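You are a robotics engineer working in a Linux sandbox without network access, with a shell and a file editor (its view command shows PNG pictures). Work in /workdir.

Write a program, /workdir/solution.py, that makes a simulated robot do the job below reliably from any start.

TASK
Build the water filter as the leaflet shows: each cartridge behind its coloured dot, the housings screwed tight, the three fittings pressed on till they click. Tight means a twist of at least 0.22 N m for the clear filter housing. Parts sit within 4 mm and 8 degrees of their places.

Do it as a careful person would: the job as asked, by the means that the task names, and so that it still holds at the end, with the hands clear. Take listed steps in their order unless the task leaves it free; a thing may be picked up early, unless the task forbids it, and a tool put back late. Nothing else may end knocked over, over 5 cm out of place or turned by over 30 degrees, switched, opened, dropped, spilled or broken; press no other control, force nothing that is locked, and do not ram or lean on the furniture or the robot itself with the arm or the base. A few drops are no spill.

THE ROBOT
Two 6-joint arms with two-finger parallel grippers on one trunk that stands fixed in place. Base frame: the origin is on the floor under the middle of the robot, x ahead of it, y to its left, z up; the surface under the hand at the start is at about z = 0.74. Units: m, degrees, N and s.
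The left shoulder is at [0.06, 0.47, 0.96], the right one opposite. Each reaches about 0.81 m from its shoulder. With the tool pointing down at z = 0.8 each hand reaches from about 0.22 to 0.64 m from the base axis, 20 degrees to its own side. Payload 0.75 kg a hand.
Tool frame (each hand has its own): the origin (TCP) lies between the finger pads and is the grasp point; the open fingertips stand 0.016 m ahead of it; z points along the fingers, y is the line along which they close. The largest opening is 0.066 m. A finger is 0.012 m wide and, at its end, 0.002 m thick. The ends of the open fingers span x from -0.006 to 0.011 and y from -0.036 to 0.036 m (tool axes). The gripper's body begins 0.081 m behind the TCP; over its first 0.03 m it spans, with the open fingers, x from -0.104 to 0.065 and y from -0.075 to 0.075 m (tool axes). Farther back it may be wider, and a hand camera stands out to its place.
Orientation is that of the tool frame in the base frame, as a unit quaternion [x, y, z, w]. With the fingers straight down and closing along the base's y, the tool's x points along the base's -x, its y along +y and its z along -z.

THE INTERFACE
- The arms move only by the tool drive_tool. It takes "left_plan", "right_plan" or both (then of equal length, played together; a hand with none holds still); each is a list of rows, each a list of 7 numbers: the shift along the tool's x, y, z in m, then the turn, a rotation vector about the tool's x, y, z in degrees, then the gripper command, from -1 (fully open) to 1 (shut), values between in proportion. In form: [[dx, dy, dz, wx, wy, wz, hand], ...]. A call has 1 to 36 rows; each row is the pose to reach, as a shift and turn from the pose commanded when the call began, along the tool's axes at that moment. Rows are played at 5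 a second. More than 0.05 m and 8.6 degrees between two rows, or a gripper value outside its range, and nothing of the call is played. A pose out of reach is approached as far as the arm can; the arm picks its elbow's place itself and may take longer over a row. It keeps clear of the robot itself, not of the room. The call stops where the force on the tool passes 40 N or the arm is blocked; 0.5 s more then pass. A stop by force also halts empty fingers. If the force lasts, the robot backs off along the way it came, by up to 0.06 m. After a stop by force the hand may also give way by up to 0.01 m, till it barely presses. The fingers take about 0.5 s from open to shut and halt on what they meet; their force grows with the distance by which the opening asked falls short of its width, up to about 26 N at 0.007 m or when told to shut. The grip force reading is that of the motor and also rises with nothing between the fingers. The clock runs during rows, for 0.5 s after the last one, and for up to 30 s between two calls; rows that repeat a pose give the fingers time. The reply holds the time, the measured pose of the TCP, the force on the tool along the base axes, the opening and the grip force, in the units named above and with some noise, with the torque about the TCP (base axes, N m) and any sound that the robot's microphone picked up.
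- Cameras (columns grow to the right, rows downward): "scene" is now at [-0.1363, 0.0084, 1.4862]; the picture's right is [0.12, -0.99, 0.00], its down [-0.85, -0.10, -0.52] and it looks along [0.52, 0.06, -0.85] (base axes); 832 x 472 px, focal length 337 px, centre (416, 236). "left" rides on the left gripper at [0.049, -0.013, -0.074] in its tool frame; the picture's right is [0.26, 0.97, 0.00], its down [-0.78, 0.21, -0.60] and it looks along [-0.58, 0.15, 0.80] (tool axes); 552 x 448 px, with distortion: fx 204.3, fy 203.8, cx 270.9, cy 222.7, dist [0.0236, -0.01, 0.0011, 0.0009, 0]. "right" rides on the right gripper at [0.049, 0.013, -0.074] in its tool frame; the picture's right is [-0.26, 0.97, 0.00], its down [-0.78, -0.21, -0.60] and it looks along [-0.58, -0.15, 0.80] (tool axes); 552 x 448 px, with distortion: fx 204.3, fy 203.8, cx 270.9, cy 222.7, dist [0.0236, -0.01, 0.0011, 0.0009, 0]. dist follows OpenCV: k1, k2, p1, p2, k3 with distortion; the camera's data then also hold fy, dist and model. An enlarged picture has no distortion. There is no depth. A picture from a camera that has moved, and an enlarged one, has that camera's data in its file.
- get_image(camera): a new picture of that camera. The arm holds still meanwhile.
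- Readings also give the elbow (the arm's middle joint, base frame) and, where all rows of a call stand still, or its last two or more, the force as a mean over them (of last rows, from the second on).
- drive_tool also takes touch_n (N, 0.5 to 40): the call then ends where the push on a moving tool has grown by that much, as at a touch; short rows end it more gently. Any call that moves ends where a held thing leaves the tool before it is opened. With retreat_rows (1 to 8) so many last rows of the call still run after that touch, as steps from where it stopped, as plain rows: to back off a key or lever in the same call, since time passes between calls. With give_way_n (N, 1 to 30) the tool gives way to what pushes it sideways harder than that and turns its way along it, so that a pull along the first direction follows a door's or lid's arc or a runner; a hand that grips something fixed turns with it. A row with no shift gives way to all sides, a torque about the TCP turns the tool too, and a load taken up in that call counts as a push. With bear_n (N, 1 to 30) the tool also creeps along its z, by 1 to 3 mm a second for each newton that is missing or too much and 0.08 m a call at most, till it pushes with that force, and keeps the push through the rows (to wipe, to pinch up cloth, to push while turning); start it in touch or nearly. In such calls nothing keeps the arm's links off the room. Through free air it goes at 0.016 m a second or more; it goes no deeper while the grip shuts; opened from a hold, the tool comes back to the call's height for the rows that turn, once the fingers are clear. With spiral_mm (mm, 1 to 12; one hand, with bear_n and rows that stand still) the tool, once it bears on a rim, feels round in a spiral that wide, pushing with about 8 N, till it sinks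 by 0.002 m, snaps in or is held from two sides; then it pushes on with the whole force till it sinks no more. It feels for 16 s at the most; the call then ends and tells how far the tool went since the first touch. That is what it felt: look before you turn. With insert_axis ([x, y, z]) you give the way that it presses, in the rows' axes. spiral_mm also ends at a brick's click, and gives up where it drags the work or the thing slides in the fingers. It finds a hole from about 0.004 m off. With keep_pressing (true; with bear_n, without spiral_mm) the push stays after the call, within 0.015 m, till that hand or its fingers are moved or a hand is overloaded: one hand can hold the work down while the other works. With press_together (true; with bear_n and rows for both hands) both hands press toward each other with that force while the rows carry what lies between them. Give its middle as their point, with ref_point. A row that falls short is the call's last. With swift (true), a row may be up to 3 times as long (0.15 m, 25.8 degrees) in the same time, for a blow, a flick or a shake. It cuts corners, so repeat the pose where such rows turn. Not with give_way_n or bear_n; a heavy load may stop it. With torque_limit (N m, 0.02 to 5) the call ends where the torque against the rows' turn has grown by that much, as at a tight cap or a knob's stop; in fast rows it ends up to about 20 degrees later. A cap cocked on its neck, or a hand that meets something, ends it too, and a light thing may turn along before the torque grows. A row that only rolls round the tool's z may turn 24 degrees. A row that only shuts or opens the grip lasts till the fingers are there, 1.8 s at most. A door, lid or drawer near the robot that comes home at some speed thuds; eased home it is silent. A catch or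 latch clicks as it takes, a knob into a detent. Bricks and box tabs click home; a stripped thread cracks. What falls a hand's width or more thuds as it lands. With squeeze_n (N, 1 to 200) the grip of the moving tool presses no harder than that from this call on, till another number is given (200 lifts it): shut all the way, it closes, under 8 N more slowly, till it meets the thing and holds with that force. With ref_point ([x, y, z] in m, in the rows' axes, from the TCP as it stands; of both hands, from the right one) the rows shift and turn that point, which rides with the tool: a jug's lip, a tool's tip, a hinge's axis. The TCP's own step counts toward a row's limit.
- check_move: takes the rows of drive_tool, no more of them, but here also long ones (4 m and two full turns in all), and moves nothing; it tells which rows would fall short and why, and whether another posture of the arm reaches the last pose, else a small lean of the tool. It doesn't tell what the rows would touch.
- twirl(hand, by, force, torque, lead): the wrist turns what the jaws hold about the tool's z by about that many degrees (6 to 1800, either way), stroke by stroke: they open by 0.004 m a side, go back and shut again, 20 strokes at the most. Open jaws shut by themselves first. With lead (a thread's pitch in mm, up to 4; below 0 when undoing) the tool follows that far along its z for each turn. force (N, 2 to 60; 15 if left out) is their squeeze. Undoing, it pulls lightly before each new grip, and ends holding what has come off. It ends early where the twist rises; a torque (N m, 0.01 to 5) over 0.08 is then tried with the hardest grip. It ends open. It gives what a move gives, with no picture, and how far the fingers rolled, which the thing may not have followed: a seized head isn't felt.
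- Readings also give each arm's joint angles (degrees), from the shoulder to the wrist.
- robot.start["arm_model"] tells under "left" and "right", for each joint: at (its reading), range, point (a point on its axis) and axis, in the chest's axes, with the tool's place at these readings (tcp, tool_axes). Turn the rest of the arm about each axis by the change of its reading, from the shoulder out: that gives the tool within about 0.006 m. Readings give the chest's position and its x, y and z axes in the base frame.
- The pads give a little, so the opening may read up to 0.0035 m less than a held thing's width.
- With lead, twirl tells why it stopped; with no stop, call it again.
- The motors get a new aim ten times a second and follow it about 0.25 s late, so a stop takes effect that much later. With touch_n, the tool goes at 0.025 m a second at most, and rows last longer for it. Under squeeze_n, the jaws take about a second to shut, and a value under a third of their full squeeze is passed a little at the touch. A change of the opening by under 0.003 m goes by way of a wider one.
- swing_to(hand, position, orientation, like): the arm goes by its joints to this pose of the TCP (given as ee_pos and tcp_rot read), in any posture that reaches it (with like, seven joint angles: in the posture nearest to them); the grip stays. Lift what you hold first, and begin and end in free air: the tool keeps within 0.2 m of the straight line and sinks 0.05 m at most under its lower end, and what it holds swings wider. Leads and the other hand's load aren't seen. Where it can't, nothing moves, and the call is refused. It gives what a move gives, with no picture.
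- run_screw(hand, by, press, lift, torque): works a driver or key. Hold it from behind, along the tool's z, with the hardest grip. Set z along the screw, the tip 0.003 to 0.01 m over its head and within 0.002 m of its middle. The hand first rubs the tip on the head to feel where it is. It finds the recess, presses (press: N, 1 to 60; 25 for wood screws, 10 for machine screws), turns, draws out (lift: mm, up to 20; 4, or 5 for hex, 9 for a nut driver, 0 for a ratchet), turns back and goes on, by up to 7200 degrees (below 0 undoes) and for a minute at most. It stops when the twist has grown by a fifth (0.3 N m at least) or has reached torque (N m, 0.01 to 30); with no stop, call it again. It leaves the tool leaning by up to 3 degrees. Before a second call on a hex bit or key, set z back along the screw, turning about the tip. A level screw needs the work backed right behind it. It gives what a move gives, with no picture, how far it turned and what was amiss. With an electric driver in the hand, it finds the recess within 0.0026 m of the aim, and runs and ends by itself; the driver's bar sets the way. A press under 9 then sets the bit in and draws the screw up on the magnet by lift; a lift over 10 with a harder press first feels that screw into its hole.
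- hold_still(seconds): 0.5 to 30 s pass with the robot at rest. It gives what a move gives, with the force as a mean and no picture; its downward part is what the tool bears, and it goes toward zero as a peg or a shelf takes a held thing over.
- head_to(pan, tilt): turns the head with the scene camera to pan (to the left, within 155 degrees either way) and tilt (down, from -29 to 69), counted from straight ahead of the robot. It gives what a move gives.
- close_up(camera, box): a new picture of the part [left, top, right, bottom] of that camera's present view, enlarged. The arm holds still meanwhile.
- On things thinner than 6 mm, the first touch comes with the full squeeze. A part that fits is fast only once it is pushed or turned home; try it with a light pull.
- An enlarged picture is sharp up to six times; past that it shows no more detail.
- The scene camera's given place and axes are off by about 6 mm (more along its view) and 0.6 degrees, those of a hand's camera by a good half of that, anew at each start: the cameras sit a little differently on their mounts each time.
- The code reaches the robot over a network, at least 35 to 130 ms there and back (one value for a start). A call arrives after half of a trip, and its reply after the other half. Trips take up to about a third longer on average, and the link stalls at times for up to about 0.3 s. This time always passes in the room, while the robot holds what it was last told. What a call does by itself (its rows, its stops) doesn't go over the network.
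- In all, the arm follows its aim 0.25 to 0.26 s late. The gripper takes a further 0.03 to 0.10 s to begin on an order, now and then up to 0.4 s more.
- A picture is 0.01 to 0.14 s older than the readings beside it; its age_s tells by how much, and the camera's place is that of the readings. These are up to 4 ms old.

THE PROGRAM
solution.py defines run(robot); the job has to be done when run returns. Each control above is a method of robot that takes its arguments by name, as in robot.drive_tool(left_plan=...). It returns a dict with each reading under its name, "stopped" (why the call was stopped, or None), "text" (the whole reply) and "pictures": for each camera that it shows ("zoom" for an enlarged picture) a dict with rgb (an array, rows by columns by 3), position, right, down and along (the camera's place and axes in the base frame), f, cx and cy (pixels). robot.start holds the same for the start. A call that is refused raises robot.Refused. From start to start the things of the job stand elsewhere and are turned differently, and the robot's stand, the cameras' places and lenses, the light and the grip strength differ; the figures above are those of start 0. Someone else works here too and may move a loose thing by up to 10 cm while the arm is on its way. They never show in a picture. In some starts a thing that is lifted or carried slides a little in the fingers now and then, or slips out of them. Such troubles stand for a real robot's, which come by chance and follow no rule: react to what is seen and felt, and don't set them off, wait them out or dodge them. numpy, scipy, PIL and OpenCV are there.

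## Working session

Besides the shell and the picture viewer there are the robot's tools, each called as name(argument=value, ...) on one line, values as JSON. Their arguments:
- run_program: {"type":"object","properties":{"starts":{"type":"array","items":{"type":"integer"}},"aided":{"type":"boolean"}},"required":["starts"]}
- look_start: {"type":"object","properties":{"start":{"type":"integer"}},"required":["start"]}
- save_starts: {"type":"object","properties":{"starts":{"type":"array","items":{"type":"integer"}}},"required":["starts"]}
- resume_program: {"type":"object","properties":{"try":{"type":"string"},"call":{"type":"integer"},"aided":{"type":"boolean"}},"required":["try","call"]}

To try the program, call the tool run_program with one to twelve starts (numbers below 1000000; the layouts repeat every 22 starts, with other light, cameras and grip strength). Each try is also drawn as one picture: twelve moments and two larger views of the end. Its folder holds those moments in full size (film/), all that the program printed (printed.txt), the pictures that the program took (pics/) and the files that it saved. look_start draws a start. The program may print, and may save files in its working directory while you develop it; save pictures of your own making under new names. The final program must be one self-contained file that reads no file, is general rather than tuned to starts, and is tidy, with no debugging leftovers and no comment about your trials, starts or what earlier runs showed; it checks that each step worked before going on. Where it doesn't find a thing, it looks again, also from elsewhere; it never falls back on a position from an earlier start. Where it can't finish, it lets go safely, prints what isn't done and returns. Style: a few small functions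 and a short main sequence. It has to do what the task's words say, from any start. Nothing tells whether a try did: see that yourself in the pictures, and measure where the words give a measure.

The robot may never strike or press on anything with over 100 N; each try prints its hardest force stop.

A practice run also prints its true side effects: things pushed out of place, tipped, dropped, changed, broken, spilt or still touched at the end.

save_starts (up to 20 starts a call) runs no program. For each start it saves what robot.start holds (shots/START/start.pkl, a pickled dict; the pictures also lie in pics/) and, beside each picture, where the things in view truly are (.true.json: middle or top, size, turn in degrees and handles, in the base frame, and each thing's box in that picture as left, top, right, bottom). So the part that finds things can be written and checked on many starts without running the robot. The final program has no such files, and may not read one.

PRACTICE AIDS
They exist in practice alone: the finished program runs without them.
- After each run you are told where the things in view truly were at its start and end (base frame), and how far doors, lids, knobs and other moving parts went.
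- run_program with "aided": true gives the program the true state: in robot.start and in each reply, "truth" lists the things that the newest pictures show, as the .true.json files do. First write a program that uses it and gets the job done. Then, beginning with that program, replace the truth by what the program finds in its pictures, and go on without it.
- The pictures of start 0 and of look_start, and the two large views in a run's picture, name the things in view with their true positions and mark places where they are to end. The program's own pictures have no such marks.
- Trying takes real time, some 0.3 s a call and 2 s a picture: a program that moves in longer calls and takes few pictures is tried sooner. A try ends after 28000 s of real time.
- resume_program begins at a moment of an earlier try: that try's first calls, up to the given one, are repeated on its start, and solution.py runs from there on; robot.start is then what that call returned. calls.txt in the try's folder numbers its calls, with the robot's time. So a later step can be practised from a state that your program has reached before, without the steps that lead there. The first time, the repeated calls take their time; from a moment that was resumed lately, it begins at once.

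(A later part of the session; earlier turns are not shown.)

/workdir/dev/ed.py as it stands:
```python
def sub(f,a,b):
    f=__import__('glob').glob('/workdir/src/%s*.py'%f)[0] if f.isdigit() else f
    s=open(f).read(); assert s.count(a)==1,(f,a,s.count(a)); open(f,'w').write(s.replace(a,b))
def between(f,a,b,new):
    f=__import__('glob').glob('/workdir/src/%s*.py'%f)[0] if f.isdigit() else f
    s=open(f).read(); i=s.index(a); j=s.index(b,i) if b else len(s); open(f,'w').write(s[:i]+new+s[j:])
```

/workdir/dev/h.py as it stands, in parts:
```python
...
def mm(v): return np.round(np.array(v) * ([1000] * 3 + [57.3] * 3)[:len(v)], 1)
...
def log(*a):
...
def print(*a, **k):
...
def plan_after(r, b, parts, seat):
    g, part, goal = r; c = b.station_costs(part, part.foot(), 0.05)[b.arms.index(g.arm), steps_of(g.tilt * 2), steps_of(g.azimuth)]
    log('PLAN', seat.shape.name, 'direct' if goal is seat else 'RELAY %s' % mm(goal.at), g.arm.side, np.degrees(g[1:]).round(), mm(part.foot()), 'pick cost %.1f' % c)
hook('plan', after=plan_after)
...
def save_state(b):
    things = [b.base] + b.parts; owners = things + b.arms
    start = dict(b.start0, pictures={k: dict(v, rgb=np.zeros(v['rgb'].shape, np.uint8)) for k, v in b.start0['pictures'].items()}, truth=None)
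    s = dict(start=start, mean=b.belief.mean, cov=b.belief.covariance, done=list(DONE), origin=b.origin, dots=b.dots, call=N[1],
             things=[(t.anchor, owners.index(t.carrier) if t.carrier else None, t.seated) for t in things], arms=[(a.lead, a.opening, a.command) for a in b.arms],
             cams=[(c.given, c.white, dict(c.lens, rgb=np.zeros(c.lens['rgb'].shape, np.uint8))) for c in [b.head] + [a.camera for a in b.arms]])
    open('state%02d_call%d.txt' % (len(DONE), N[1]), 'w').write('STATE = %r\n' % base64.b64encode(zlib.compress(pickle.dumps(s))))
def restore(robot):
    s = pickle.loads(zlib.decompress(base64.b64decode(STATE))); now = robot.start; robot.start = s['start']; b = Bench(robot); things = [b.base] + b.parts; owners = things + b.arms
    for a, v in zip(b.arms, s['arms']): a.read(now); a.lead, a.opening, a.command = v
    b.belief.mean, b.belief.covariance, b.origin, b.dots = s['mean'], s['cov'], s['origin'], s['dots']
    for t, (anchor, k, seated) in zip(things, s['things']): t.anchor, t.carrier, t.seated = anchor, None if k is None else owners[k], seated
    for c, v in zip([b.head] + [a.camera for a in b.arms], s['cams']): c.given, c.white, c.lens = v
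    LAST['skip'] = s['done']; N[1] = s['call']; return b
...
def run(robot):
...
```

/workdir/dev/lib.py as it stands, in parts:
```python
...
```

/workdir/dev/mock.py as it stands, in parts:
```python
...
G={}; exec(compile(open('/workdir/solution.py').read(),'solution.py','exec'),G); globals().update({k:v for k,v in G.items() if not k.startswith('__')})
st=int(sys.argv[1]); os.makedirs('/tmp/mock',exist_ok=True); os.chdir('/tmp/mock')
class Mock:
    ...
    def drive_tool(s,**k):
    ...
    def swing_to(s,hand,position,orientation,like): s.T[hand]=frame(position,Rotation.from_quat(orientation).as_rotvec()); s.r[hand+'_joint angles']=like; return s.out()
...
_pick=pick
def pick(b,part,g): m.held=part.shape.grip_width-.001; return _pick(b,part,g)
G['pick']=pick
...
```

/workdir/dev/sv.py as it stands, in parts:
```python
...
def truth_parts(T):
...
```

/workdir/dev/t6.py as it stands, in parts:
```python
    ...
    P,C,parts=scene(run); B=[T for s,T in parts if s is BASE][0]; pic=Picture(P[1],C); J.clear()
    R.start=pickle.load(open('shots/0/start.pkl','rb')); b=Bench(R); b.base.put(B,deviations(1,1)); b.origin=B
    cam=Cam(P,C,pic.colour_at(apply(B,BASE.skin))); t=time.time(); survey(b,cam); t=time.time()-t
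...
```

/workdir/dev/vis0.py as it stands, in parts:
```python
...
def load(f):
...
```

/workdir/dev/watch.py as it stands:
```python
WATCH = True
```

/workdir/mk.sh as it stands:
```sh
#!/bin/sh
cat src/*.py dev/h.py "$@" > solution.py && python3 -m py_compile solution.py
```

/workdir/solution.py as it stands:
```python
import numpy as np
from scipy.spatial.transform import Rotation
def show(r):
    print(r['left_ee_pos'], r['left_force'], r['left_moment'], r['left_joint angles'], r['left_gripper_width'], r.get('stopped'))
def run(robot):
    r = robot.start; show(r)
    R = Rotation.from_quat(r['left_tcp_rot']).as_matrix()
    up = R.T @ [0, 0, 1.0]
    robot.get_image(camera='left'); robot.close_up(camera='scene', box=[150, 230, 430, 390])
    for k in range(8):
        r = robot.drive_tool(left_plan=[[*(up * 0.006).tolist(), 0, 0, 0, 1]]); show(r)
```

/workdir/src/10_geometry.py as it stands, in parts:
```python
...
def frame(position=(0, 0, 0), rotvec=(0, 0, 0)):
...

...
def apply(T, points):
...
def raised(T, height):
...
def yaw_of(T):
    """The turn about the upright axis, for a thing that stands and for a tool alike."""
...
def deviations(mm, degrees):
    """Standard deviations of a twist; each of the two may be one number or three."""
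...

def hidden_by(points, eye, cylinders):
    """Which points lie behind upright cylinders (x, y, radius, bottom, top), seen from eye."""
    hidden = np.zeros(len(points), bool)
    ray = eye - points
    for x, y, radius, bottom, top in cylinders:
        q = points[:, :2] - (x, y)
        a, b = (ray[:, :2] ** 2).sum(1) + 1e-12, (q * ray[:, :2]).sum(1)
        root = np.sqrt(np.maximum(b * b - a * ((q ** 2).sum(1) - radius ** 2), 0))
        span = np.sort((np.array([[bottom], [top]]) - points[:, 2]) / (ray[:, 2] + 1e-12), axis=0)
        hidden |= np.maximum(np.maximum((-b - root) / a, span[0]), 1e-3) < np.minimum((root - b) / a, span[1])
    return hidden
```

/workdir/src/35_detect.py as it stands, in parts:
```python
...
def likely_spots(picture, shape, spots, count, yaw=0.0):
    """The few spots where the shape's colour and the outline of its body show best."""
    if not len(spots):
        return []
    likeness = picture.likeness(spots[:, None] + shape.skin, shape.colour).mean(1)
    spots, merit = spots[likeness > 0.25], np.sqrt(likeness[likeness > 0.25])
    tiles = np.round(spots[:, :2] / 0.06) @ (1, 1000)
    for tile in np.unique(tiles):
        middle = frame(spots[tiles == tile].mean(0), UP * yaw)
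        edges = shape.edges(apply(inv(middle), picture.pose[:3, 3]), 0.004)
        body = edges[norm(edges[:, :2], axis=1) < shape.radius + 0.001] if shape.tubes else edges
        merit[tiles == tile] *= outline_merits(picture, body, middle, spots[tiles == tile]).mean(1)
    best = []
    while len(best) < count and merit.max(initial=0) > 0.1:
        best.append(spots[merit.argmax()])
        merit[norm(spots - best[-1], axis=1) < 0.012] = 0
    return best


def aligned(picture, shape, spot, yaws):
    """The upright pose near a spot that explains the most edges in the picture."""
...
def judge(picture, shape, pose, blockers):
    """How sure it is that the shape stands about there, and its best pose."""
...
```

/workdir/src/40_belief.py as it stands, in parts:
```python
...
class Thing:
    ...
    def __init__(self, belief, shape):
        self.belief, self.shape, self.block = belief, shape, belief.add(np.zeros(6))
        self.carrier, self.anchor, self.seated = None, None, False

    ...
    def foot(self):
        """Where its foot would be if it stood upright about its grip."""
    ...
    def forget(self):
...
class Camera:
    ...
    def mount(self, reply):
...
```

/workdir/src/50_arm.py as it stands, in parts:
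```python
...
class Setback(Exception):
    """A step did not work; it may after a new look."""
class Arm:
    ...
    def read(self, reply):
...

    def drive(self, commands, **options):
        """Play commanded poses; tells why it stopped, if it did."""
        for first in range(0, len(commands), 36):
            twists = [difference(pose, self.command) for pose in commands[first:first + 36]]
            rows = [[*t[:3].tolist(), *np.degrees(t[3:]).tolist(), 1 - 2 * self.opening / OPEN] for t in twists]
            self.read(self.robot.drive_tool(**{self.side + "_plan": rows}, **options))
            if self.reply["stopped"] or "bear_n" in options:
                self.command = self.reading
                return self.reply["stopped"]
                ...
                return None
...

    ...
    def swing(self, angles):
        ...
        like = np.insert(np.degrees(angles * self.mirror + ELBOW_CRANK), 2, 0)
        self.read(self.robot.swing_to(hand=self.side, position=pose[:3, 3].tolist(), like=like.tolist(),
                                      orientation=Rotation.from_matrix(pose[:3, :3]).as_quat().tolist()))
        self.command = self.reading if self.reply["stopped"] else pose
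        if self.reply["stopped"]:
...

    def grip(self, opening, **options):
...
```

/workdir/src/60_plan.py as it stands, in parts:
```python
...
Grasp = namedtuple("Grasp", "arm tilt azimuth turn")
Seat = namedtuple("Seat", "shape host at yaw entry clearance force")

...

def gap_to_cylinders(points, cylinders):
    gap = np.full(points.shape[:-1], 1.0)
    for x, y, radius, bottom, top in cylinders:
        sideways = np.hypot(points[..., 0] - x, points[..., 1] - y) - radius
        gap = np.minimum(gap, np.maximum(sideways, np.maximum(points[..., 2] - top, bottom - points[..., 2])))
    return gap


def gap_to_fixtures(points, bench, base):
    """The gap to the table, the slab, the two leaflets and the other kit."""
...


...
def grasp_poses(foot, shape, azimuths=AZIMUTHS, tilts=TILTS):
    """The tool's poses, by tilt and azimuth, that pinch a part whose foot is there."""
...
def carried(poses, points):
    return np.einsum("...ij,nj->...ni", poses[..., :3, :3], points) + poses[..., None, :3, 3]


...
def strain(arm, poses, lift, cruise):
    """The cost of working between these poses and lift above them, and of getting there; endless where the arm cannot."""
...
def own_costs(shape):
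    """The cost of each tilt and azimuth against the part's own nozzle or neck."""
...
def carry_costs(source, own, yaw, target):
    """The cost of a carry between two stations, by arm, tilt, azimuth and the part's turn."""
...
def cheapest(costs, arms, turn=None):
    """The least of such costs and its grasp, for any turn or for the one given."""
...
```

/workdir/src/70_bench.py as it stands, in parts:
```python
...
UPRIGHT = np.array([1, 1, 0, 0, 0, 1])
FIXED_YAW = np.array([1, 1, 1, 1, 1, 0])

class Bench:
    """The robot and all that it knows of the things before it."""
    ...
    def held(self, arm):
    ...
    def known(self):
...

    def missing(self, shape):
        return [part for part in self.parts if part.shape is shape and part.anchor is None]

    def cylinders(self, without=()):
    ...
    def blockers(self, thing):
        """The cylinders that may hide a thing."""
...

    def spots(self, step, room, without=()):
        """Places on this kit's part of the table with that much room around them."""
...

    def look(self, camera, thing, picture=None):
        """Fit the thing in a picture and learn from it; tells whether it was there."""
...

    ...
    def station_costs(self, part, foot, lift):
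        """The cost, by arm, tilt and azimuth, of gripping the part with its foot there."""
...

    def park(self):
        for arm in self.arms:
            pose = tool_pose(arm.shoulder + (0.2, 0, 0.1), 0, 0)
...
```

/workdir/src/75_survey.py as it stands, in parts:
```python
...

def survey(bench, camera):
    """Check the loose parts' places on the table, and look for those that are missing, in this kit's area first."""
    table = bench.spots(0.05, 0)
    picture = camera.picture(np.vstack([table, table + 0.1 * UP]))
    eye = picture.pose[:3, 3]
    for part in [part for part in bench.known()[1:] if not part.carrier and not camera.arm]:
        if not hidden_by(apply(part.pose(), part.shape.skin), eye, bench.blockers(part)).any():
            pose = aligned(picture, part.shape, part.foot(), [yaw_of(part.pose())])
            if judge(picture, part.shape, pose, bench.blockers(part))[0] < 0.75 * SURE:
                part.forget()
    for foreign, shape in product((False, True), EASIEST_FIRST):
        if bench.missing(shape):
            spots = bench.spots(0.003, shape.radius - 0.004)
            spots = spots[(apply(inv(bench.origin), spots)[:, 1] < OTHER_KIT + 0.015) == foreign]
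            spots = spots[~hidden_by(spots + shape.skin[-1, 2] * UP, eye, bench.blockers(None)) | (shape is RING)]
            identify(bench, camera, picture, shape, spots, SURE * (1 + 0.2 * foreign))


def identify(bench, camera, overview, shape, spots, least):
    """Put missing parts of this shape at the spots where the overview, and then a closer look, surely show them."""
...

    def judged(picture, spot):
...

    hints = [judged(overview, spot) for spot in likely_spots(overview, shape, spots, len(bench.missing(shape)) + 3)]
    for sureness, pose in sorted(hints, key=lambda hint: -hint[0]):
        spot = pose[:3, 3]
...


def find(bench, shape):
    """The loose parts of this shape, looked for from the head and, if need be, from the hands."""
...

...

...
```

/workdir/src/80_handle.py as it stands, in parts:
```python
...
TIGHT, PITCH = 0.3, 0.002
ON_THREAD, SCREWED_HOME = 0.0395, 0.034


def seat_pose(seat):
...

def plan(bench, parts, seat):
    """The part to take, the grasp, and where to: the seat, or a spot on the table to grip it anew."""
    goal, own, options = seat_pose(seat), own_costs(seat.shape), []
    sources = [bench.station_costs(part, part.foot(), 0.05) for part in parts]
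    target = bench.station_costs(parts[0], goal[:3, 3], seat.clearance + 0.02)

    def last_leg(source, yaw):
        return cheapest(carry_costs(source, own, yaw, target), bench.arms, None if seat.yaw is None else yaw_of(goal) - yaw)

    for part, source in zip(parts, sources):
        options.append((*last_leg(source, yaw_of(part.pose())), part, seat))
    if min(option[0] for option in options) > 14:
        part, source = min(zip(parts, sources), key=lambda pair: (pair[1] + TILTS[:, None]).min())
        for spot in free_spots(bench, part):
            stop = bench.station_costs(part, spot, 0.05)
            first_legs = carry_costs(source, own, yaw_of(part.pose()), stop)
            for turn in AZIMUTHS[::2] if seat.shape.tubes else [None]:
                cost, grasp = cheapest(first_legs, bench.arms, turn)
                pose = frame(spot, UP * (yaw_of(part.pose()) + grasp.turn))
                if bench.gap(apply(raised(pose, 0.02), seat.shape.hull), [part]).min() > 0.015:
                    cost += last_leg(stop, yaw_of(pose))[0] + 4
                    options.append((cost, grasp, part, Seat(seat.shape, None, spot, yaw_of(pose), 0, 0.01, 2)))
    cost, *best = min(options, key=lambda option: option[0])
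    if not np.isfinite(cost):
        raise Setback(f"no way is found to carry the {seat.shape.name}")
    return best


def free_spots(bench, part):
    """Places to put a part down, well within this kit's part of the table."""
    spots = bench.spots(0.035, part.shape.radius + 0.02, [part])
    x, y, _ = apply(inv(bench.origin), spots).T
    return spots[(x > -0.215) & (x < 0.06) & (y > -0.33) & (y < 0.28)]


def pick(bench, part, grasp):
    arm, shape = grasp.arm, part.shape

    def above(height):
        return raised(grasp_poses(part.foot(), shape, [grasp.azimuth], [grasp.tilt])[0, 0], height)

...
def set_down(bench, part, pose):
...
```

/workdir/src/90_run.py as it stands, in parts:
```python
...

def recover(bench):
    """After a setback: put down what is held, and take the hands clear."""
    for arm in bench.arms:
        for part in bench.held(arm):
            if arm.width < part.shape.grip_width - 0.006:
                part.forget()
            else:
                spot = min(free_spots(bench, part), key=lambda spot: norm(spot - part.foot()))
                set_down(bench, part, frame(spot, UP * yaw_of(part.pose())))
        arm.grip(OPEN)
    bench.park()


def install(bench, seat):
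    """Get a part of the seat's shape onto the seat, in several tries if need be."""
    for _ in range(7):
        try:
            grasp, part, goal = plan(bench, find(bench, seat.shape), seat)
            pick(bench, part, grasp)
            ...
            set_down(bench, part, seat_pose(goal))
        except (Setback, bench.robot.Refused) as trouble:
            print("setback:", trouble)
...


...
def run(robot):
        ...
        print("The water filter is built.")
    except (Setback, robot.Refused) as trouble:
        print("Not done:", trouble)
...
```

```bash
cd /workdir; python3 - <<'E'
exec(open('dev/sv.py').read())
for st in range(20):
    T=json.load(open(f'shots/{st}/pics/000_scene.true.json'))['things']; parts=truth_parts(T); B=[T for s,T in parts if s is BASE]
    A=np.array([apply(inv(B[0]),T[:3,3])[:2] for s,T in parts]); print(st,len(B),len(A),B[0][:2,3].round(3).tolist(),A.min(0).round(3).tolist(),A.max(0).round(3).tolist(), np.array([T[:2,3] for s,T in parts]).min(0).round(3).tolist())
E
```

```text
0 1 16 [0.507, 0.076] [-0.224, -0.32] [0.042, 0.263] [0.285, -0.244]
1 1 16 [0.495, -0.04] [-0.204, -0.298] [0.167, 0.282] [0.291, -0.338]
2 1 16 [0.529, 0.025] [-0.195, -0.331] [0.158, 0.266] [0.334, -0.306]
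3 1 15 [0.579, -0.135] [-0.232, -0.298] [0.051, 0.269] [0.354, -0.435]
4 1 16 [0.507, 0.043] [-0.227, -0.283] [0.022, 0.305] [0.281, -0.24]
5 1 16 [0.545, 0.01] [-0.215, -0.286] [0.103, 0.276] [0.33, -0.276]
6 1 16 [0.492, -0.019] [-0.198, -0.277] [0.032, 0.25] [0.296, -0.298]
7 1 16 [0.448, -0.006] [-0.214, -0.291] [0.025, 0.286] [0.234, -0.297]
8 1 16 [0.504, -0.131] [-0.226, -0.282] [0.106, 0.258] [0.279, -0.416]
9 1 16 [0.55, -0.043] [-0.207, -0.301] [0.044, 0.289] [0.344, -0.346]
10 1 16 [0.495, -0.09] [-0.215, -0.252] [0.14, 0.268] [0.28, -0.342]
11 1 16 [0.489, -0.089] [-0.227, -0.296] [0.029, 0.269] [0.26, -0.386]
12 1 16 [0.495, 0.01] [-0.229, -0.295] [0.1, 0.264] [0.266, -0.285]
13 1 16 [0.484, -0.04] [-0.211, -0.289] [0.1, 0.299] [0.273, -0.329]
14 1 16 [0.497, 0.05] [-0.232, -0.264] [0.034, 0.325] [0.266, -0.213]
15 1 16 [0.495, -0.04] [-0.238, -0.264] [0.163, 0.273] [0.257, -0.304]
16 1 16 [0.52, 0.011] [-0.2, -0.301] [0.135, 0.256] [0.323, -0.29]
17 1 15 [0.597, -0.089] [-0.236, -0.294] [0.034, 0.258] [0.361, -0.383]
18 1 16 [0.538, 0.028] [-0.196, -0.322] [0.179, 0.254] [0.342, -0.295]
19 1 16 [0.495, -0.04] [-0.22, -0.322] [0.062, 0.275] [0.275, -0.362]
```

```bash
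cd /workdir; python3 - <<'E'
exec(open('dev/ed.py').read())
between('70','    def spots(','    def look(','''    def spots(self, step, room, area=ANYWHERE, without=()):
        """Places on the table with that much room around them."""
        spots = apply(self.origin, np.mgrid[slice(*area[0], step), slice(*area[1], step), :1].reshape(3, -1).T)
        fixtures = gap_to_fixtures(spots + UP * 0.1, self.origin, raised(self.base.pose(), 0.1)) - 0.008
        return spots[np.minimum(gap_to_cylinders(spots, self.cylinders(without)), fixtures) > room]

''')
sub('70','FIXED_YAW =','''ANYWHERE, THIS_KIT, WELL_WITHIN = np.array([[(-0.29, 0.27), (-0.46, 0.37)], [(-0.25, 0.19), (-0.35, 0.335)],
                                            [(-0.19, 0.06), (-0.32, 0.26)]])
FIXED_YAW =''')
between('75','def survey(','def identify(','''def survey(bench, camera):
    """Check the loose parts' places on the table, and look for those that are missing, in this kit's area first."""
    table = bench.spots(0.05, 0)
    picture = camera.picture(np.vstack([table, table + 0.1 * UP]))
    eye = picture.pose[:3, 3]
    for part in [part for part in bench.known()[1:] if not part.carrier and not camera.arm]:
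        if not hidden_by(apply(part.pose(), part.shape.skin), eye, bench.blockers(part)).any():
            pose = aligned(picture, part.shape, part.foot(), [yaw_of(part.pose())])
            if judge(picture, part.shape, pose, bench.blockers(part))[0] < 0.8 * part.sureness:
                part.forget()
    for (area, least), shape in product([(THIS_KIT, SURE), (ANYWHERE, 1.2 * SURE)], EASIEST_FIRST):
        if bench.missing(shape):
            spots = bench.spots(0.003, shape.radius - 0.004, area)
            in_view = ~hidden_by(spots + shape.skin[-1, 2] * UP, eye, bench.blockers(None)) | (shape is RING)
            identify(bench, camera, picture, shape, spots[in_view], least)


''')
between('75','    for sureness, pose in sorted(hints','def find(','''    for hint, pose in sorted(hints, key=lambda pair: -pair[0]):
        spot, missing = pose[:3, 3], bench.missing(shape)
        if missing and hint > 0.7 * least and gap_to_cylinders(spot, bench.cylinders()) > shape.radius - 0.005:
            sureness, pose = judged(camera.picture(np.vstack([apply(frame(spot, UP * yaw), shape.hull) for yaw in yaws])), spot)
            if sureness > least:
                missing[0].put(pose, deviations(4, 6 * bool(shape.tubes)) * UPRIGHT)
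                missing[0].sureness = hint


''')
sub('40','self.carrier, self.anchor, self.seated = None, None, False','self.carrier, self.anchor, self.seated, self.sureness = None, None, False, SURE')
between('80','def free_spots(','def pick(','''def free_spots(bench, part):
    return bench.spots(0.035, part.shape.radius + 0.02, WELL_WITHIN, [part])


''')
between('90','def recover(','def install(','''def recover(bench):
    """After a setback: put down what is held, and take the hands clear."""
    for arm, attempt in product(bench.arms, range(4)):
        try:
            for part in bench.held(arm):
                if arm.width < part.shape.grip_width - 0.006 or attempt == 3:
                    part.forget()
                else:
                    spot = sorted(free_spots(bench, part), key=lambda spot: norm(spot - part.foot()))[attempt]
                    set_down(bench, part, frame(spot, UP * yaw_of(part.pose())))
            if arm.opening < OPEN:
                arm.grip(OPEN)
            bench.park([arm])
        except Setback as trouble:
            print("setback:", trouble)


''')
sub('90','except (Setback, bench.robot.Refused) as trouble','except Setback as trouble')
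sub('90','except (Setback, robot.Refused) as trouble','except Setback as trouble')
sub('70','''    def park(self):
        for arm in self.arms:''','''    def park(self, arms=None):
        for arm in arms or self.arms:''')
between('50','        self.read(self.robot.swing_to(','        self.command = self.reading if self.reply["stopped"] else pose','''        self.order("swing_to", hand=self.side, position=pose[:3, 3].tolist(), like=like.tolist(),
                   orientation=Rotation.from_matrix(pose[:3, :3]).as_quat().tolist())
''')
sub('50','self.read(self.robot.drive_tool(**{self.side + "_plan": rows}, **options))','self.order("drive_tool", **{self.side + "_plan": rows}, **options)')
sub('50','    def drive(','''    def order(self, control, **arguments):
        try:
            self.read(getattr(self.robot, control)(**arguments))
        except self.robot.Refused as refusal:
            raise Setback(str(refusal))

    def drive(''')
E
./mk.sh dev/none.py; sed -i "s#/tmp/mock'#/tmp/mock%d'%st#g" dev/mock.py; export OMP_NUM_THREADS=1; time (seq 0 19 | xargs -P2 -I{} sh -c 'timeout 280 python3 dev/mock.py {} fast > /tmp/mock{}.out 2>&1') 2>&1 | tail -3; for k in $(seq 0 19); do echo "$k: $(grep -c RELAY /tmp/mock$k/log.txt) relays; $(sort /tmp/mock$k.out | uniq -c | tr '\n' ';' | cut -c1-200)"; done
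```

```text
Still running in the background as job /tmp/bash_jobs.1000/c5f997b5c82c (pid 4524).
```

```bash
cd /workdir; for k in $(seq 0 19); do [ -f /tmp/mock$k.out ] && echo "$k: $(grep -c RELAY /tmp/mock$k/log.txt) relays; $(tail -n1 /tmp/mock$k/log.txt); $(sort /tmp/mock$k.out | uniq -c | tr '\n' ';' | cut -c1-200)"; done; grep -E "PLAN|STROKES|STEP" /tmp/mock0/log.txt | cut -c1-120
```

```text
0: 0 relays; #446 END real 21 s;       1 The water filter is built.;
1: 4 relays; #531 END real 91 s;       1 The water filter is built.;
2: 0 relays; #449 END real 21 s;       1 The water filter is built.;
3: 1 relays; #466 END real 27 s;       1 Not done: the end piece is not in place;      7 setback: no end piece is to be seen;
4: 1 relays; #465 END real 39 s;       1 The water filter is built.;
5: 0 relays; #86 END real 68 s;       1 Not done: the ring is not in place;      7 setback: no way is found to carry the ring;
6: 0 relays; #239 END real 229 s;       1 Not done: the end piece is not in place;      7 setback: no way is found to carry the end piece;
7: 1 relays; #469 END real 80 s;       1 The water filter is built.;
8: 1 relays; #461 END real 118 s;       1 The water filter is built.;
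9: 4 relays; #528 END real 139 s;       1 The water filter is built.;
10: 2 relays; #280 END real 251 s;       1 Not done: the end piece is not in place;      7 setback: no way is found to carry the end piece;
11: 0 relays; #443 END real 37 s;       1 The water filter is built.;
12: 1 relays; #464 END real 61 s;       1 The water filter is built.;
13: 1 relays; #465 END real 66 s;       1 The water filter is built.;
14: 0 relays; #446 END real 34 s;       1 The water filter is built.;
15: 2 relays; #280 END real 269 s;       1 Not done: the end piece is not in place;      7 setback: no way is found to carry the end piece;
16: 0 relays; #449 END real 77 s;       1 The water filter is built.;
17: 1 relays; #466 END real 38 s;       1 Not done: the end piece is not in place;      7 setback: no end piece is to be seen;
18: 1 relays; #468 END real 63 s;       1 The water filter is built.;
19: 2 relays; #487 END real 77 s;       1 The water filter is built.;
#36 STEP 0 install ring real 1 s
#36 PLAN ring direct left [ 15. 300.  20.] [311.  68. 740.] pick cost 1.7
#58 STEP 1 install ring real 2 s
#61 PLAN ring direct left [  0. 320. 250.] [302. 236. 740.] pick cost 1.6
#83 STEP 2 install ring real 4 s
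#86 PLAN ring direct left [ 40.  60. 240.] [347. 318. 740.] pick cost 2.7
#108 STEP 3 install black cartridge real 5 s
#111 PLAN black cartridge direct left [ 20.  60. 260.] [420. 304. 740.] pick cost 0.6
#132 STEP 4 install white cartridge real 6 s
#135 PLAN white cartridge direct left [ 15. 310.  10.] [546. 245. 740.] pick cost 0.4
#156 STEP 5 install green cartridge real 7 s
#159 PLAN green cartridge direct left [ 30. 280.  20.] [539. 340. 740.] pick cost 0.5
#182 STEP 6 install end piece real 9 s
#185 PLAN end piece direct left [ 20.  20. 300.] [388.  69. 740.] pick cost 1.3
#207 STEP 7 install end piece real 10 s
#210 PLAN end piece direct left [  5. 330.   0.] [315. 142. 740.] pick cost 0.9
#232 STEP 8 install end piece real 12 s
#235 PLAN end piece direct left [ 30. 260.  50.] [285. -16. 740.] pick cost 2.5
#257 STEP 9 install housing real 13 s
#260 PLAN housing direct left [ 25. 300.  20.] [369. -66. 740.] pick cost 0.4
#283 STEP 10 screw housing real 15 s
#283 STROKES left 25.0 [ 10. -90.]
#293 STEP 11 install housing real 15 s
#296 PLAN housing direct left [ 60. 320. 310.] [ 529. -134.  740.] pick cost 7.7
#321 STEP 12 screw housing real 16 s
#321 STROKES left 10.0 [350. 250.]
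#331 STEP 13 install housing real 16 s
#334 PLAN housing direct right [ 35.  90. 310.] [ 504. -244.  740.] pick cost 0.6
#359 STEP 14 screw housing real 17 s
#359 STROKES right 40.0 [90.  0.]
#369 STEP 15 install elbow real 17 s
#372 PLAN elbow direct left [ 55. 280. 127.] [375.8 157.5 740. ] pick cost 1.8
#393 STEP 16 install knob real 19 s
#396 PLAN knob direct right [ 35. 140. 250.] [ 386. -185.  740.] pick cost 1.0
#417 STEP 17 install spout real 20 s
#420 PLAN spout direct right [15. 10. -4.] [ 298.  -150.6  740. ] pick cost 1.0
```

```bash
cd /workdir; cat > /tmp/dbg.py <<'E'
_plan0=plan
def plan(bench,parts,seat):
    try: return _plan0(bench,parts,seat)
    except Setback:
        f=lambda c:' '.join('%4.0f'%v for v in c)
        for p in parts:
            S=bench.station_costs(p,p.foot(),0.05); poses=grasp_poses(p.foot(),p.shape).reshape(-1,4,4); K=np.array([strain(a,poses,.05,.2) for a in bench.arms]).reshape(S.shape)
            print('part',mm(p.foot()),'rel',mm(apply(inv(bench.origin),p.foot())))
            for k in (0,1): print(' src',k,f(S[k].min(1)),'| kin',f(K[k].min(1)))
        T=bench.station_costs(parts[0],seat_pose(seat)[:3,3],seat.clearance+.02)
        for k in (0,1): print(' tgt',k,f(T[k].min(1)))
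        print([(p.shape.name[:5],*mm(p.foot()[:2]).round().astype(int).tolist()) for p in bench.known() if not p.seated and p.shape.height>.025])
        import os; sys.stdout.flush(); os._exit(0)
import sys
E
./mk.sh dev/none.py /tmp/dbg.py; export OMP_NUM_THREADS=1; echo 5 6 10 15 | tr ' ' '\n' | xargs -P2 -I{} sh -c 'timeout 280 python3 dev/mock.py {} fast > /tmp/mock{}.out 2>&1'; for k in 5 6 10 15; do echo == $k; cat /tmp/mock$k.out; done
```

```text
== 5
part [648. 286. 740.] rel [103. 276.   0.]
 src 0  inf  inf  inf  inf  inf  inf  inf  inf  inf  inf  inf  inf  inf | kin  inf  inf    2    1    1    1    1    1    1    1    1    1    1
 src 1  inf  inf  inf  inf  inf  inf  inf  inf  inf  inf  inf  inf  inf | kin  inf  inf  inf  inf  inf  inf  inf  inf  inf  inf  inf  inf  inf
 tgt 0  inf  inf  inf  inf  inf  inf  inf  inf  inf  inf  inf  inf  inf
 tgt 1  inf  inf  inf  inf  inf    6    4    4    4    5    6    6    6
[('base', 545, 10), ('housi', 575, -175), ('housi', 585, -276), ('housi', 434, -163), ('white', 576, 223), ('black', 386, 155), ('green', 576, 282), ('elbow', 421, 34), ('spout', 417, -276)]
== 6
part [ 456. -178.  740.] rel [ -38.8 -158.3    0. ]
 src 0  inf  inf  inf  inf  inf  inf  inf  inf  inf  inf  inf  inf  inf | kin  inf  inf  inf  inf  inf  inf  inf  inf  inf  inf  inf  inf  inf
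 src 1  inf  inf  inf  inf  inf  inf  inf  inf  inf  inf  inf  inf  inf | kin    0    0    0    0    1    1    1    1    1    1    1    1    1
 tgt 0  inf  inf  inf  inf  inf  inf  inf  inf  inf    5    4    5    6
 tgt 1  inf    5    3    3    2    2    3    3    3    3    3    3    3
[('base', 492, -19), ('housi', 528, -270), ('housi', 407, -298), ('housi', 372, -199), ('elbow', 296, -116), ('spout', 309, -254)]
== 10
part [ 451. -264.  740.] rel [ -44. -174.    0.]
 src 0  inf  inf  inf  inf  inf  inf  inf  inf  inf  inf  inf  inf  inf | kin  inf  inf  inf  inf  inf  inf  inf  inf  inf  inf  inf  inf  inf
 src 1  inf  inf  inf  inf  inf  inf  inf  inf  inf  inf  inf  inf  inf | kin    0    0    0    1    1    1    1    1    1    1    1    1    1
 tgt 0  inf  inf  inf  inf  inf  inf  inf  inf  inf  inf  inf  inf  inf
 tgt 1    3    2    2    2    2    2    3    3    3    3    3    3    3
[('base', 495, -90), ('housi', 528, -302), ('housi', 403, -342), ('housi', 329, -246), ('elbow', 323, -127), ('spout', 280, -332)]
== 15
part [ 257. -154.  740.] rel [-238. -114.    0.]
 src 0  inf  inf  inf  inf  inf  inf  inf  inf  inf  inf  inf  inf  inf | kin  inf  inf  inf  inf  inf    5    4    3    3    3    3    3    2
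 src 1  inf  inf  inf  inf  inf  inf  inf  inf  inf  inf  inf  inf  inf | kin    4    5    3    1    1    1    1    1    1    1    1    1    1
 tgt 0  inf  inf  inf  inf  inf  inf  inf  inf  inf  inf    7    5    6
 tgt 1    5    3    3    2    2    2    3    3    3    3    3    3    3
[('base', 495, -40), ('housi', 536, -247), ('housi', 383, -291), ('housi', 337, -159), ('elbow', 341, -69), ('spout', 387, 44)]
```

```bash
cd /workdir; python3 - <<'E'
exec(open('dev/ed.py').read())
between('80','def plan(','def pick(','''def plan(bench, parts, seat):
    """The next move toward filling the seat: straight there, to a spot to be gripped anew, or a neighbour out of the way."""
    goal, own = seat_pose(seat), own_costs(seat.shape)
    sources = {part: bench.station_costs(part, part.foot(), 0.05) for part in parts}
    target = bench.station_costs(parts[0], goal[:3, 3], seat.clearance + 0.02)

    def last_leg(pose, source):
        turn = None if seat.yaw is None else yaw_of(goal) - yaw_of(pose)
        return cheapest(carry_costs(source, own, yaw_of(pose), target), bench.arms, turn)

    moves = [Move(*last_leg(part.pose(), sources[part]), part, seat) for part in parts]
    part = min(parts, key=lambda part: (sources[part] + TILTS[:, None]).min())
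    if min(move.cost for move in moves) > AWKWARD:
        moves += stopovers(bench, part, lambda pose, stop: last_leg(pose, stop)[0] + 4)
    if min(move.cost for move in moves) > 2 * AWKWARD:
        moves = clearings(bench, part, part.foot() if sources[part].min() >= target.min() else goal[:3, 3]) or moves
    move = min(moves, key=lambda move: move.cost)
    if not np.isfinite(move.cost):
        raise Setback(f"no way is found to carry the {seat.shape.name}")
    return move


def stopovers(bench, part, cost_after):
    """The moves that put the part down elsewhere on the table."""
    moves, yaw = [], yaw_of(part.pose())
    source, own = bench.station_costs(part, part.foot(), 0.05), own_costs(part.shape)
    for spot in free_spots(bench, part) if np.isfinite(source).any() else ():
        stop = bench.station_costs(part, spot, 0.05)
        costs = carry_costs(source, own, yaw, stop)
        for turn in AZIMUTHS[::2] if part.shape.tubes else [None]:
            cost, grasp = cheapest(costs, bench.arms, turn)
            pose = frame(spot, UP * (yaw + grasp.turn))
            if np.isfinite(cost) and bench.gap(apply(raised(pose, 0.02), part.shape.hull), [part]).min() > 0.015:
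                moves.append(Move(cost + cost_after(pose, stop), grasp, part, Seat(part.shape, None, spot, yaw_of(pose), 0, 0, 0)))
    return moves


def clearings(bench, part, place):
    """The moves that take the most hindering neighbour away from a place, and not next to other things."""
    others = [other for other in bench.loose() if other is not part]
    for neighbour in sorted(others, key=lambda other: norm((other.foot() - place)[:2]) - other.shape.height)[:3]:
        shunned = [place] * 5 + [thing.foot() for thing in bench.known() if thing is not neighbour]
        moves = stopovers(bench, neighbour, lambda pose, _: 12 * np.exp(-norm((shunned - pose[:3, 3])[:, :2], axis=1) / 0.06).sum())
        if moves:
            return moves


def free_spots(bench, part):
    """The roomiest places to put a part down."""
    spots = bench.spots(0.01, part.shape.radius + 0.015, WELL_WITHIN, [part])
    return peaks(spots, bench.gap(spots + UP * 0.005, [part]) + bench.gap(spots + UP * 0.09, [part]), 0.045, 20, 0)


''')
sub('80','ON_THREAD, SCREWED_HOME = 0.0395, 0.034\n','ON_THREAD, SCREWED_HOME = 0.0395, 0.034\nAWKWARD = 14\n')
sub('60','Seat = namedtuple','Move = namedtuple("Move", "cost grasp part seat")\nSeat = namedtuple')
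sub('35','''    best = []
    while len(best) < count and merit.max(initial=0) > 0.1:
        best.append(spots[merit.argmax()])
        merit[norm(spots - best[-1], axis=1) < 0.012] = 0
    return best
''','''    return peaks(spots, merit, 0.012, count, 0.1)
''')
sub('10','def hidden_by(','''def peaks(spots, merit, spacing, count, least):
    """The spots of highest merit that lie some way apart."""
    best = []
    while len(best) < count and merit.max(initial=least) > least:
        best.append(spots[merit.argmax()])
        merit = np.where(norm(spots - best[-1], axis=1) < spacing, least, merit)
    return best


def hidden_by(''')
sub('70','    def missing(self','''    def loose(self):
        return [part for part in self.parts if part.anchor is not None and not part.carrier]

    def missing(self''')
sub('75','for part in [part for part in bench.known()[1:] if not part.carrier and not camera.arm]:','for part in [] if camera.arm else bench.loose():')
between('90','    for _ in range(7):','        except Setback','''    for _ in range(10):
        try:
            move = plan(bench, find(bench, seat.shape), seat)
            pick(bench, move.part, move.grasp)
            if move.seat is seat:
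                mount(bench, move.part, move.grasp, seat)
                return move.part
            set_down(bench, move.part, seat_pose(move.seat))
''')
sub('dev/h.py',"g, part, goal = r;","cost, g, part, goal = r;")
sub('dev/h.py',"log('PLAN', seat.shape.name,","log('PLAN', part.shape.name,")
sub('dev/h.py',"'pick cost %.1f' % c)","'pick cost %.1f of %.1f' % (c, cost))")
sub('dev/h.py',"things=[(t.anchor, owners.index(t.carrier) if t.carrier else None, t.seated) for t in things]","things=[(t.anchor, owners.index(t.carrier) if t.carrier else None, t.seated, t.sureness) for t in things]")
sub('dev/h.py',"(anchor, k, seated) in zip(things, s['things']): t.anchor, t.carrier, t.seated = anchor, None if k is None else owners[k], seated","(anchor, k, seated, sure) in zip(things, s['things']): t.anchor, t.carrier, t.seated, t.sureness = anchor, None if k is None else owners[k], seated, sure")
E
cat > /tmp/prof.py <<'E'
exec(open('dev/sv.py').read())
class R: start=pickle.load(open('shots/0/start.pkl','rb'))
b=Bench(R)
for sh,T in truth_parts(json.load(open(f'shots/0/pics/000_scene.true.json'))['things']):
    (b.base if sh is BASE else b.missing(sh)[0]).put(T,deviations(1,1))
b.origin=b.base.pose(); p=b.parts[0]
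import cProfile; cProfile.run('for k in range(10): b.station_costs(p,p.foot(),.05)','/tmp/p.out')
import pstats; pstats.Stats('/tmp/p.out').sort_stats('cumtime').print_stats(12)
print(mm if 0 else np.round(apply(inv(b.origin),free_spots(b,p))[:,:2]*1000).tolist())
E
python3 /tmp/prof.py | tail -22 | cut -c1-330
```

```text
         137573 function calls in 6.814 seconds

   Ordered by: cumulative time
   List reduced from 129 to 12 due to restriction <12>

   ncalls  tottime  percall  cumtime  percall filename:lineno(function)
        1    0.000    0.000    6.814    6.814 {built-in method builtins.exec}
        1    0.000    0.000    6.813    6.813 <string>:1(<module>)
       10    0.013    0.001    6.811    0.681 <string>:862(station_costs)
       10    0.016    0.002    5.066    0.507 <string>:829(gap)
       10    4.481    0.448    4.484    0.448 <string>:714(gap_to_cylinders)
       10    0.052    0.005    0.995    0.100 <string>:744(carried)
       10    0.944    0.094    0.944    0.094 {built-in method numpy._core._multiarray_umath.c_einsum}
       10    0.120    0.012    0.530    0.053 <string>:722(gap_to_fixtures)
       10    0.051    0.005    0.448    0.045 <string>:734(grasp_poses)
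    14510    0.083    0.000    0.367    0.000 <string>:25(frame)
     4680    0.049    0.000    0.286    0.000 <string>:56(tool_pose)


[[-190.0, 240.0], [-80.0, -220.0], [-120.0, 160.0], [-160.0, -320.0], [-110.0, -320.0], [-60.0, -170.0], [-40.0, 170.0], [-140.0, -60.0], [-10.0, 210.0], [-140.0, 260.0], [-70.0, -280.0], [-190.0, -280.0]]
```

```bash
cd /workdir; python3 - <<'E'
exec(open('dev/ed.py').read())
between('60','def gap_to_cylinders(','def gap_to_fixtures(','''def gap_to_cylinders(points, cylinders):
    x, y, z = np.moveaxis(points, -1, 0).astype(np.float32, order="C")
    gap = np.ones_like(x)
    for u, v, radius, bottom, top in np.float32(cylinders):
        gap = np.minimum(gap, np.maximum(np.sqrt((x - u) ** 2 + (y - v) ** 2) - radius, np.maximum(z - top, bottom - z)))
    return gap


''')
sub('60','np.einsum("...ij,nj->...ni", poses[..., :3, :3], points) + poses','points @ poses[..., :3, :3].swapaxes(-1, -2) + poses')
E
python3 /tmp/prof.py | tail -22 | cut -c1-130 | head -14; ./mk.sh dev/none.py; export OMP_NUM_THREADS=1; time (echo 5 6 10 15 1 9 | tr ' ' '\n' | xargs -P2 -I{} sh -c 'timeout 280 python3 dev/mock.py {} fast > /tmp/mock{}.out 2>&1'); for k in 5 6 10 15 1 9; do echo "$k: $(tail -n1 /tmp/mock$k/log.txt); $(sort /tmp/mock$k.out | uniq -c | tr '\n' ';' | cut -c1-200)"; grep -A1 RELAY /tmp/mock$k/log.txt | grep PLAN; done
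```

```text
         137753 function calls in 1.790 seconds

   Ordered by: cumulative time
   List reduced from 128 to 12 due to restriction <12>

   ncalls  tottime  percall  cumtime  percall filename:lineno(function)
        1    0.000    0.000    1.790    1.790 {built-in method builtins.exec}
        1    0.000    0.000    1.790    1.790 <string>:1(<module>)
       10    0.004    0.000    1.788    0.179 <string>:862(station_costs)
       10    0.016    0.002    1.083    0.108 <string>:829(gap)
       10    0.555    0.055    0.576    0.058 <string>:714(gap_to_cylinders)
       10    0.114    0.011    0.460    0.046 <string>:722(gap_to_fixtures)
       10    0.044    0.004    0.396    0.040 <string>:734(grasp_poses)
5: #527 END real 29 s;       1 The water filter is built.;
#86 PLAN green cartridge RELAY [355. -60. 740.] left [ 15. 300.   0.] [576. 282. 740.] pick cost 0.3 of 8.5
#107 PLAN ring RELAY [365.  10. 740.] left [ 25. 290. 300.] [648. 286. 740.] pick cost 2.5 of 19.6
#276 PLAN housing RELAY [385. 270. 740.] left [ 50. 300. 120.] [ 434. -163.  740.] pick cost 1.7 of 7.2
#358 PLAN housing RELAY [355. -80. 740.] right [ 5. 40. 10.] [ 585. -276.  740.] pick cost 0.6 of 8.1
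6: #487 END real 24 s;       1 The water filter is built.;
#237 PLAN housing RELAY [299.8 107.7 740. ] right [ 20. 150. 280.] [ 372. -199.  740.] pick cost 0.6 of 5.6
#321 PLAN housing RELAY [301.5   7.7 740. ] right [ 0. 30. 30.] [ 407. -298.  740.] pick cost 0.2 of 7.4
10: #532 END real 30 s;       1 The water filter is built.;
#86 PLAN ring RELAY [305. -40. 740.] left [ 30. 290.  20.] [635. 178. 740.] pick cost 3.8 of 15.7
#183 PLAN green cartridge RELAY [305.  40. 740.] left [  0. 350. 310.] [526. 178. 740.] pick cost 0.6 of 6.0
#278 PLAN housing RELAY [305. 140. 740.] right [ 30.  90. 340.] [ 528. -302.  740.] pick cost 0.5 of 4.4
#436 PLAN elbow RELAY [ 465. -320.  740.] right [  0. 110. 240.] [ 322.6 -126.7  740. ] pick cost 0.5 of 16.5
15: #510 END real 23 s;       1 The water filter is built.;
#86 PLAN ring RELAY [305.  30. 740.] left [  0. 330. 230.] [275. 222. 740.] pick cost 1.7 of 11.1
#181 PLAN green cartridge RELAY [305.  30. 740.] left [  0. 320.  10.] [500. 199. 740.] pick cost 0.3 of 5.9
#278 PLAN housing RELAY [335. 220. 740.] left [ 35. 290. 290.] [ 337. -159.  740.] pick cost 1.1 of 5.5
1: #535 END real 28 s;       1 The water filter is built.;
#86 PLAN ring RELAY [305.  -0. 740.] left [  0. 310.  30.] [300. 228. 740.] pick cost 1.6 of 10.7
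#181 PLAN green cartridge RELAY [305.  40. 740.] left [  0. 330. 330.] [493. 208. 740.] pick cost 0.2 of 5.8
#337 PLAN housing RELAY [ 365. -180.  740.] right [ 0. 30. 10.] [ 427. -252.  740.] pick cost 0.2 of 9.5
#484 PLAN spout RELAY [305. -60. 740.] right [ 15.  30. 120.] [ 662.2 -338.5  740. ] pick cost 1.8 of 13.1
9: #528 END real 26 s;       1 The water filter is built.;
#86 PLAN ring RELAY [357.9  73.7 740. ] left [  5. 310.   0.] [361. 233. 740.] pick cost 1.9 of 14.2
#181 PLAN green cartridge RELAY [358.8  23.7 740. ] left [ 10. 340. 320.] [589. 247. 740.] pick cost 0.4 of 7.3
#337 PLAN housing RELAY [359.3  -6.3 740. ] right [ 5. 30. 30.] [ 465. -236.  740.] pick cost 0.2 of 8.9
#432 PLAN elbow RELAY [ 493.7 -254.   740. ] right [  0.  80. 260.] [ 407.8 -297.3  740. ] pick cost 0.6 of 16.1
real	1m23.789s
user	2m37.987s
sys	0m6.716s
```

```bash
cd /workdir; ./mk.sh dev/watch.py
```

```text
(no output)
```

run_program(starts=[7,2], aided=true)

```text
start 7: the program ran to its end; ended at 2422 s after 1374 calls; force stops 0; side effects: none; picture: runs/022_start7/film.png
truly, at the start (base frame, m): water filter base middle [0.448, -0.006, 0.767], turned -89.0 degrees; orange sealing ring middle [0.359, 0.241, 0.743], turned -2.0 degrees; white cartridge middle [0.443, 0.187, 0.79], turned -123.0 degrees; blue end piece middle [0.234, -0.005, 0.746], turned -7.0 degrees; orange sealing ring middle [0.267, 0.266, 0.743], turned 5.0 degrees; black cartridge middle [0.374, 0.171, 0.79], turned 74.0 degrees; blue end piece middle [0.251, 0.047, 0.746], turned 82.0 degrees; orange sealing ring middle [0.247, 0.126, 0.743], turned 80.0 degrees; green cartridge middle [0.434, 0.28, 0.79], turned 124.0 degrees; blue end piece middle [0.342,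 -0.019, 0.746], turned 84.0 degrees; clear filter housing middle [0.476, -0.197, 0.802], turned 89.0 degrees; clear filter housing middle [0.45, -0.297, 0.802], turned 78.0 degrees; clear filter housing middle [0.308, -0.089, 0.802], turned 106.0 degrees; grey inlet elbow middle [0.381, -0.292, 0.755], turned -151.0 degrees; red flow knob middle [0.313, -0.283, 0.75], turned -115.0 degrees; swan neck spout middle [0.26, -0.223, 0.81], turned -95.0 degrees
truly, at the end (base frame, m): water filter base middle [0.433, 0.005, 0.767], turned -88.0 degrees; orange sealing ring middle [0.458, -0.077, 0.771], turned -123.0 degrees; white cartridge middle [0.452, 0.088, 0.834], turned -130.0 degrees; blue end piece middle [0.459, -0.077, 0.884], turned 94.0 degrees; orange sealing ring middle [0.455, 0.005, 0.771], turned 137.0 degrees; black cartridge middle [0.456, 0.005, 0.834], turned -15.0 degrees; blue end piece middle [0.456, 0.005, 0.884], turned -166.0 degrees; orange sealing ring middle [0.453, 0.088, 0.771], turned -177.0 degrees; green cartridge middle [0.459, -0.077, 0.834], turned 4.0 degrees; blue end piece middle [0.453, 0.088, 0.884], turned 104.0 degrees; clear filter housing middle [0.458, -0.078, 0.836], turned 88.0 degrees; clear filter housing middle [0.452, 0.088, 0.836], turned 15.0 degrees; clear filter housing middle [0.455, 0.005, 0.836], turned 116.0 degrees; grey inlet elbow middle [0.389, 0.11, 0.783], turned -106.0 degrees; red flow knob middle [0.393, -0.037, 0.778], turned 84.0 degrees; swan neck spout middle [0.306, -0.273, 0.75], turned -151.0 degrees
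setback: the ring has slipped
setback: the ring has slipped
setback: the ring has slipped
setback: the hand does not get where it should
setback: it found no way there; nothing moved
setback: it found no way there; nothing moved
setback: the elbow does not sit right
setback: the spout is not where it was
setback: the spout is not where it was
setback: the spout is not where it was
setback: the spout is not where it was
setback: the spout is not where it was
setback: the spout is not where it was
setback: the spout is not where it was
setback: the spout is not where it was
setback: the spout is not where it was
setback: the spout is not where it was
Not done: the spout is not in place

start 2: the program ran to its end; ended at 1038 s after 661 calls; force stops 0; side effects: none; picture: runs/022_start2/film.png
truly, at the start (base frame, m): water filter base middle [0.529, 0.025, 0.767], turned -90.0 degrees; orange sealing ring middle [0.36, 0.265, 0.743], turned 160.0 degrees; white cartridge middle [0.584, 0.216, 0.79], turned 91.0 degrees; blue end piece middle [0.515, 0.196, 0.746], turned -126.0 degrees; orange sealing ring middle [0.402, 0.176, 0.743], turned 107.0 degrees; black cartridge middle [0.457, 0.291, 0.79], turned 84.0 degrees; blue end piece middle [0.566, 0.289, 0.746], turned -56.0 degrees; orange sealing ring middle [0.37, 0.093, 0.743], turned 87.0 degrees; green cartridge middle [0.687, 0.275, 0.79], turned 69.0 degrees; blue end piece middle [0.43, -0.008, 0.746], turned -79.0 degrees; clear filter housing middle [0.524, -0.165, 0.802], turned 93.0 degrees; clear filter housing middle [0.612, -0.306, 0.802], turned 5.0 degrees; clear filter housing middle [0.382, -0.181, 0.802], turned 85.0 degrees; grey inlet elbow middle [0.36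, -0.11, 0.755], turned -75.0 degrees; red flow knob middle [0.334, -0.255, 0.75], turned 149.0 degrees; swan neck spout middle [0.35, -0.004, 0.81], turned 119.0 degrees
truly, at the end (base frame, m): water filter base middle [0.526, 0.027, 0.767], turned -90.0 degrees; orange sealing ring middle [0.548, -0.055, 0.771], turned 31.0 degrees; white cartridge middle [0.608, 0.063, 0.758], turned 179.0 degrees; blue end piece middle [0.548, 0.027, 0.884], turned -66.0 degrees; orange sealing ring middle [0.548, 0.109, 0.771], turned 17.0 degrees; black cartridge middle [0.548, 0.027, 0.834], turned -4.0 degrees; blue end piece middle [0.601, -0.029, 0.746], turned 173.0 degrees; orange sealing ring middle [0.547, 0.028, 0.771], turned 166.0 degrees; green cartridge middle [0.547, -0.056, 0.834], turned 76.0 degrees; blue end piece middle [0.538, 0.107, 0.796], turned -85.0 degrees; clear filter housing middle [0.336, 0.179, 0.802], turned 73.0 degrees; clear filter housing middle [0.543, -0.251, 0.802], turned 35.0 degrees; clear filter housing middle [0.423, -0.269, 0.802], turned 75.0 degrees; grey inlet elbow middle [0.36, -0.11, 0.755], turned -75.0 degrees; red flow knob middle [0.334, -0.255, 0.75], turned 149.0 degrees; swan neck spout middle [0.455, 0.295, 0.81], turned 162.0 degrees
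setback: the end piece does not sit right
setback: the end piece is not in the fingers
setback: the end piece is not in the fingers
setback: the end piece is not where it was
setback: the end piece does not sit right
setback: the end piece is not where it was
Not done: the end piece is not in place
```

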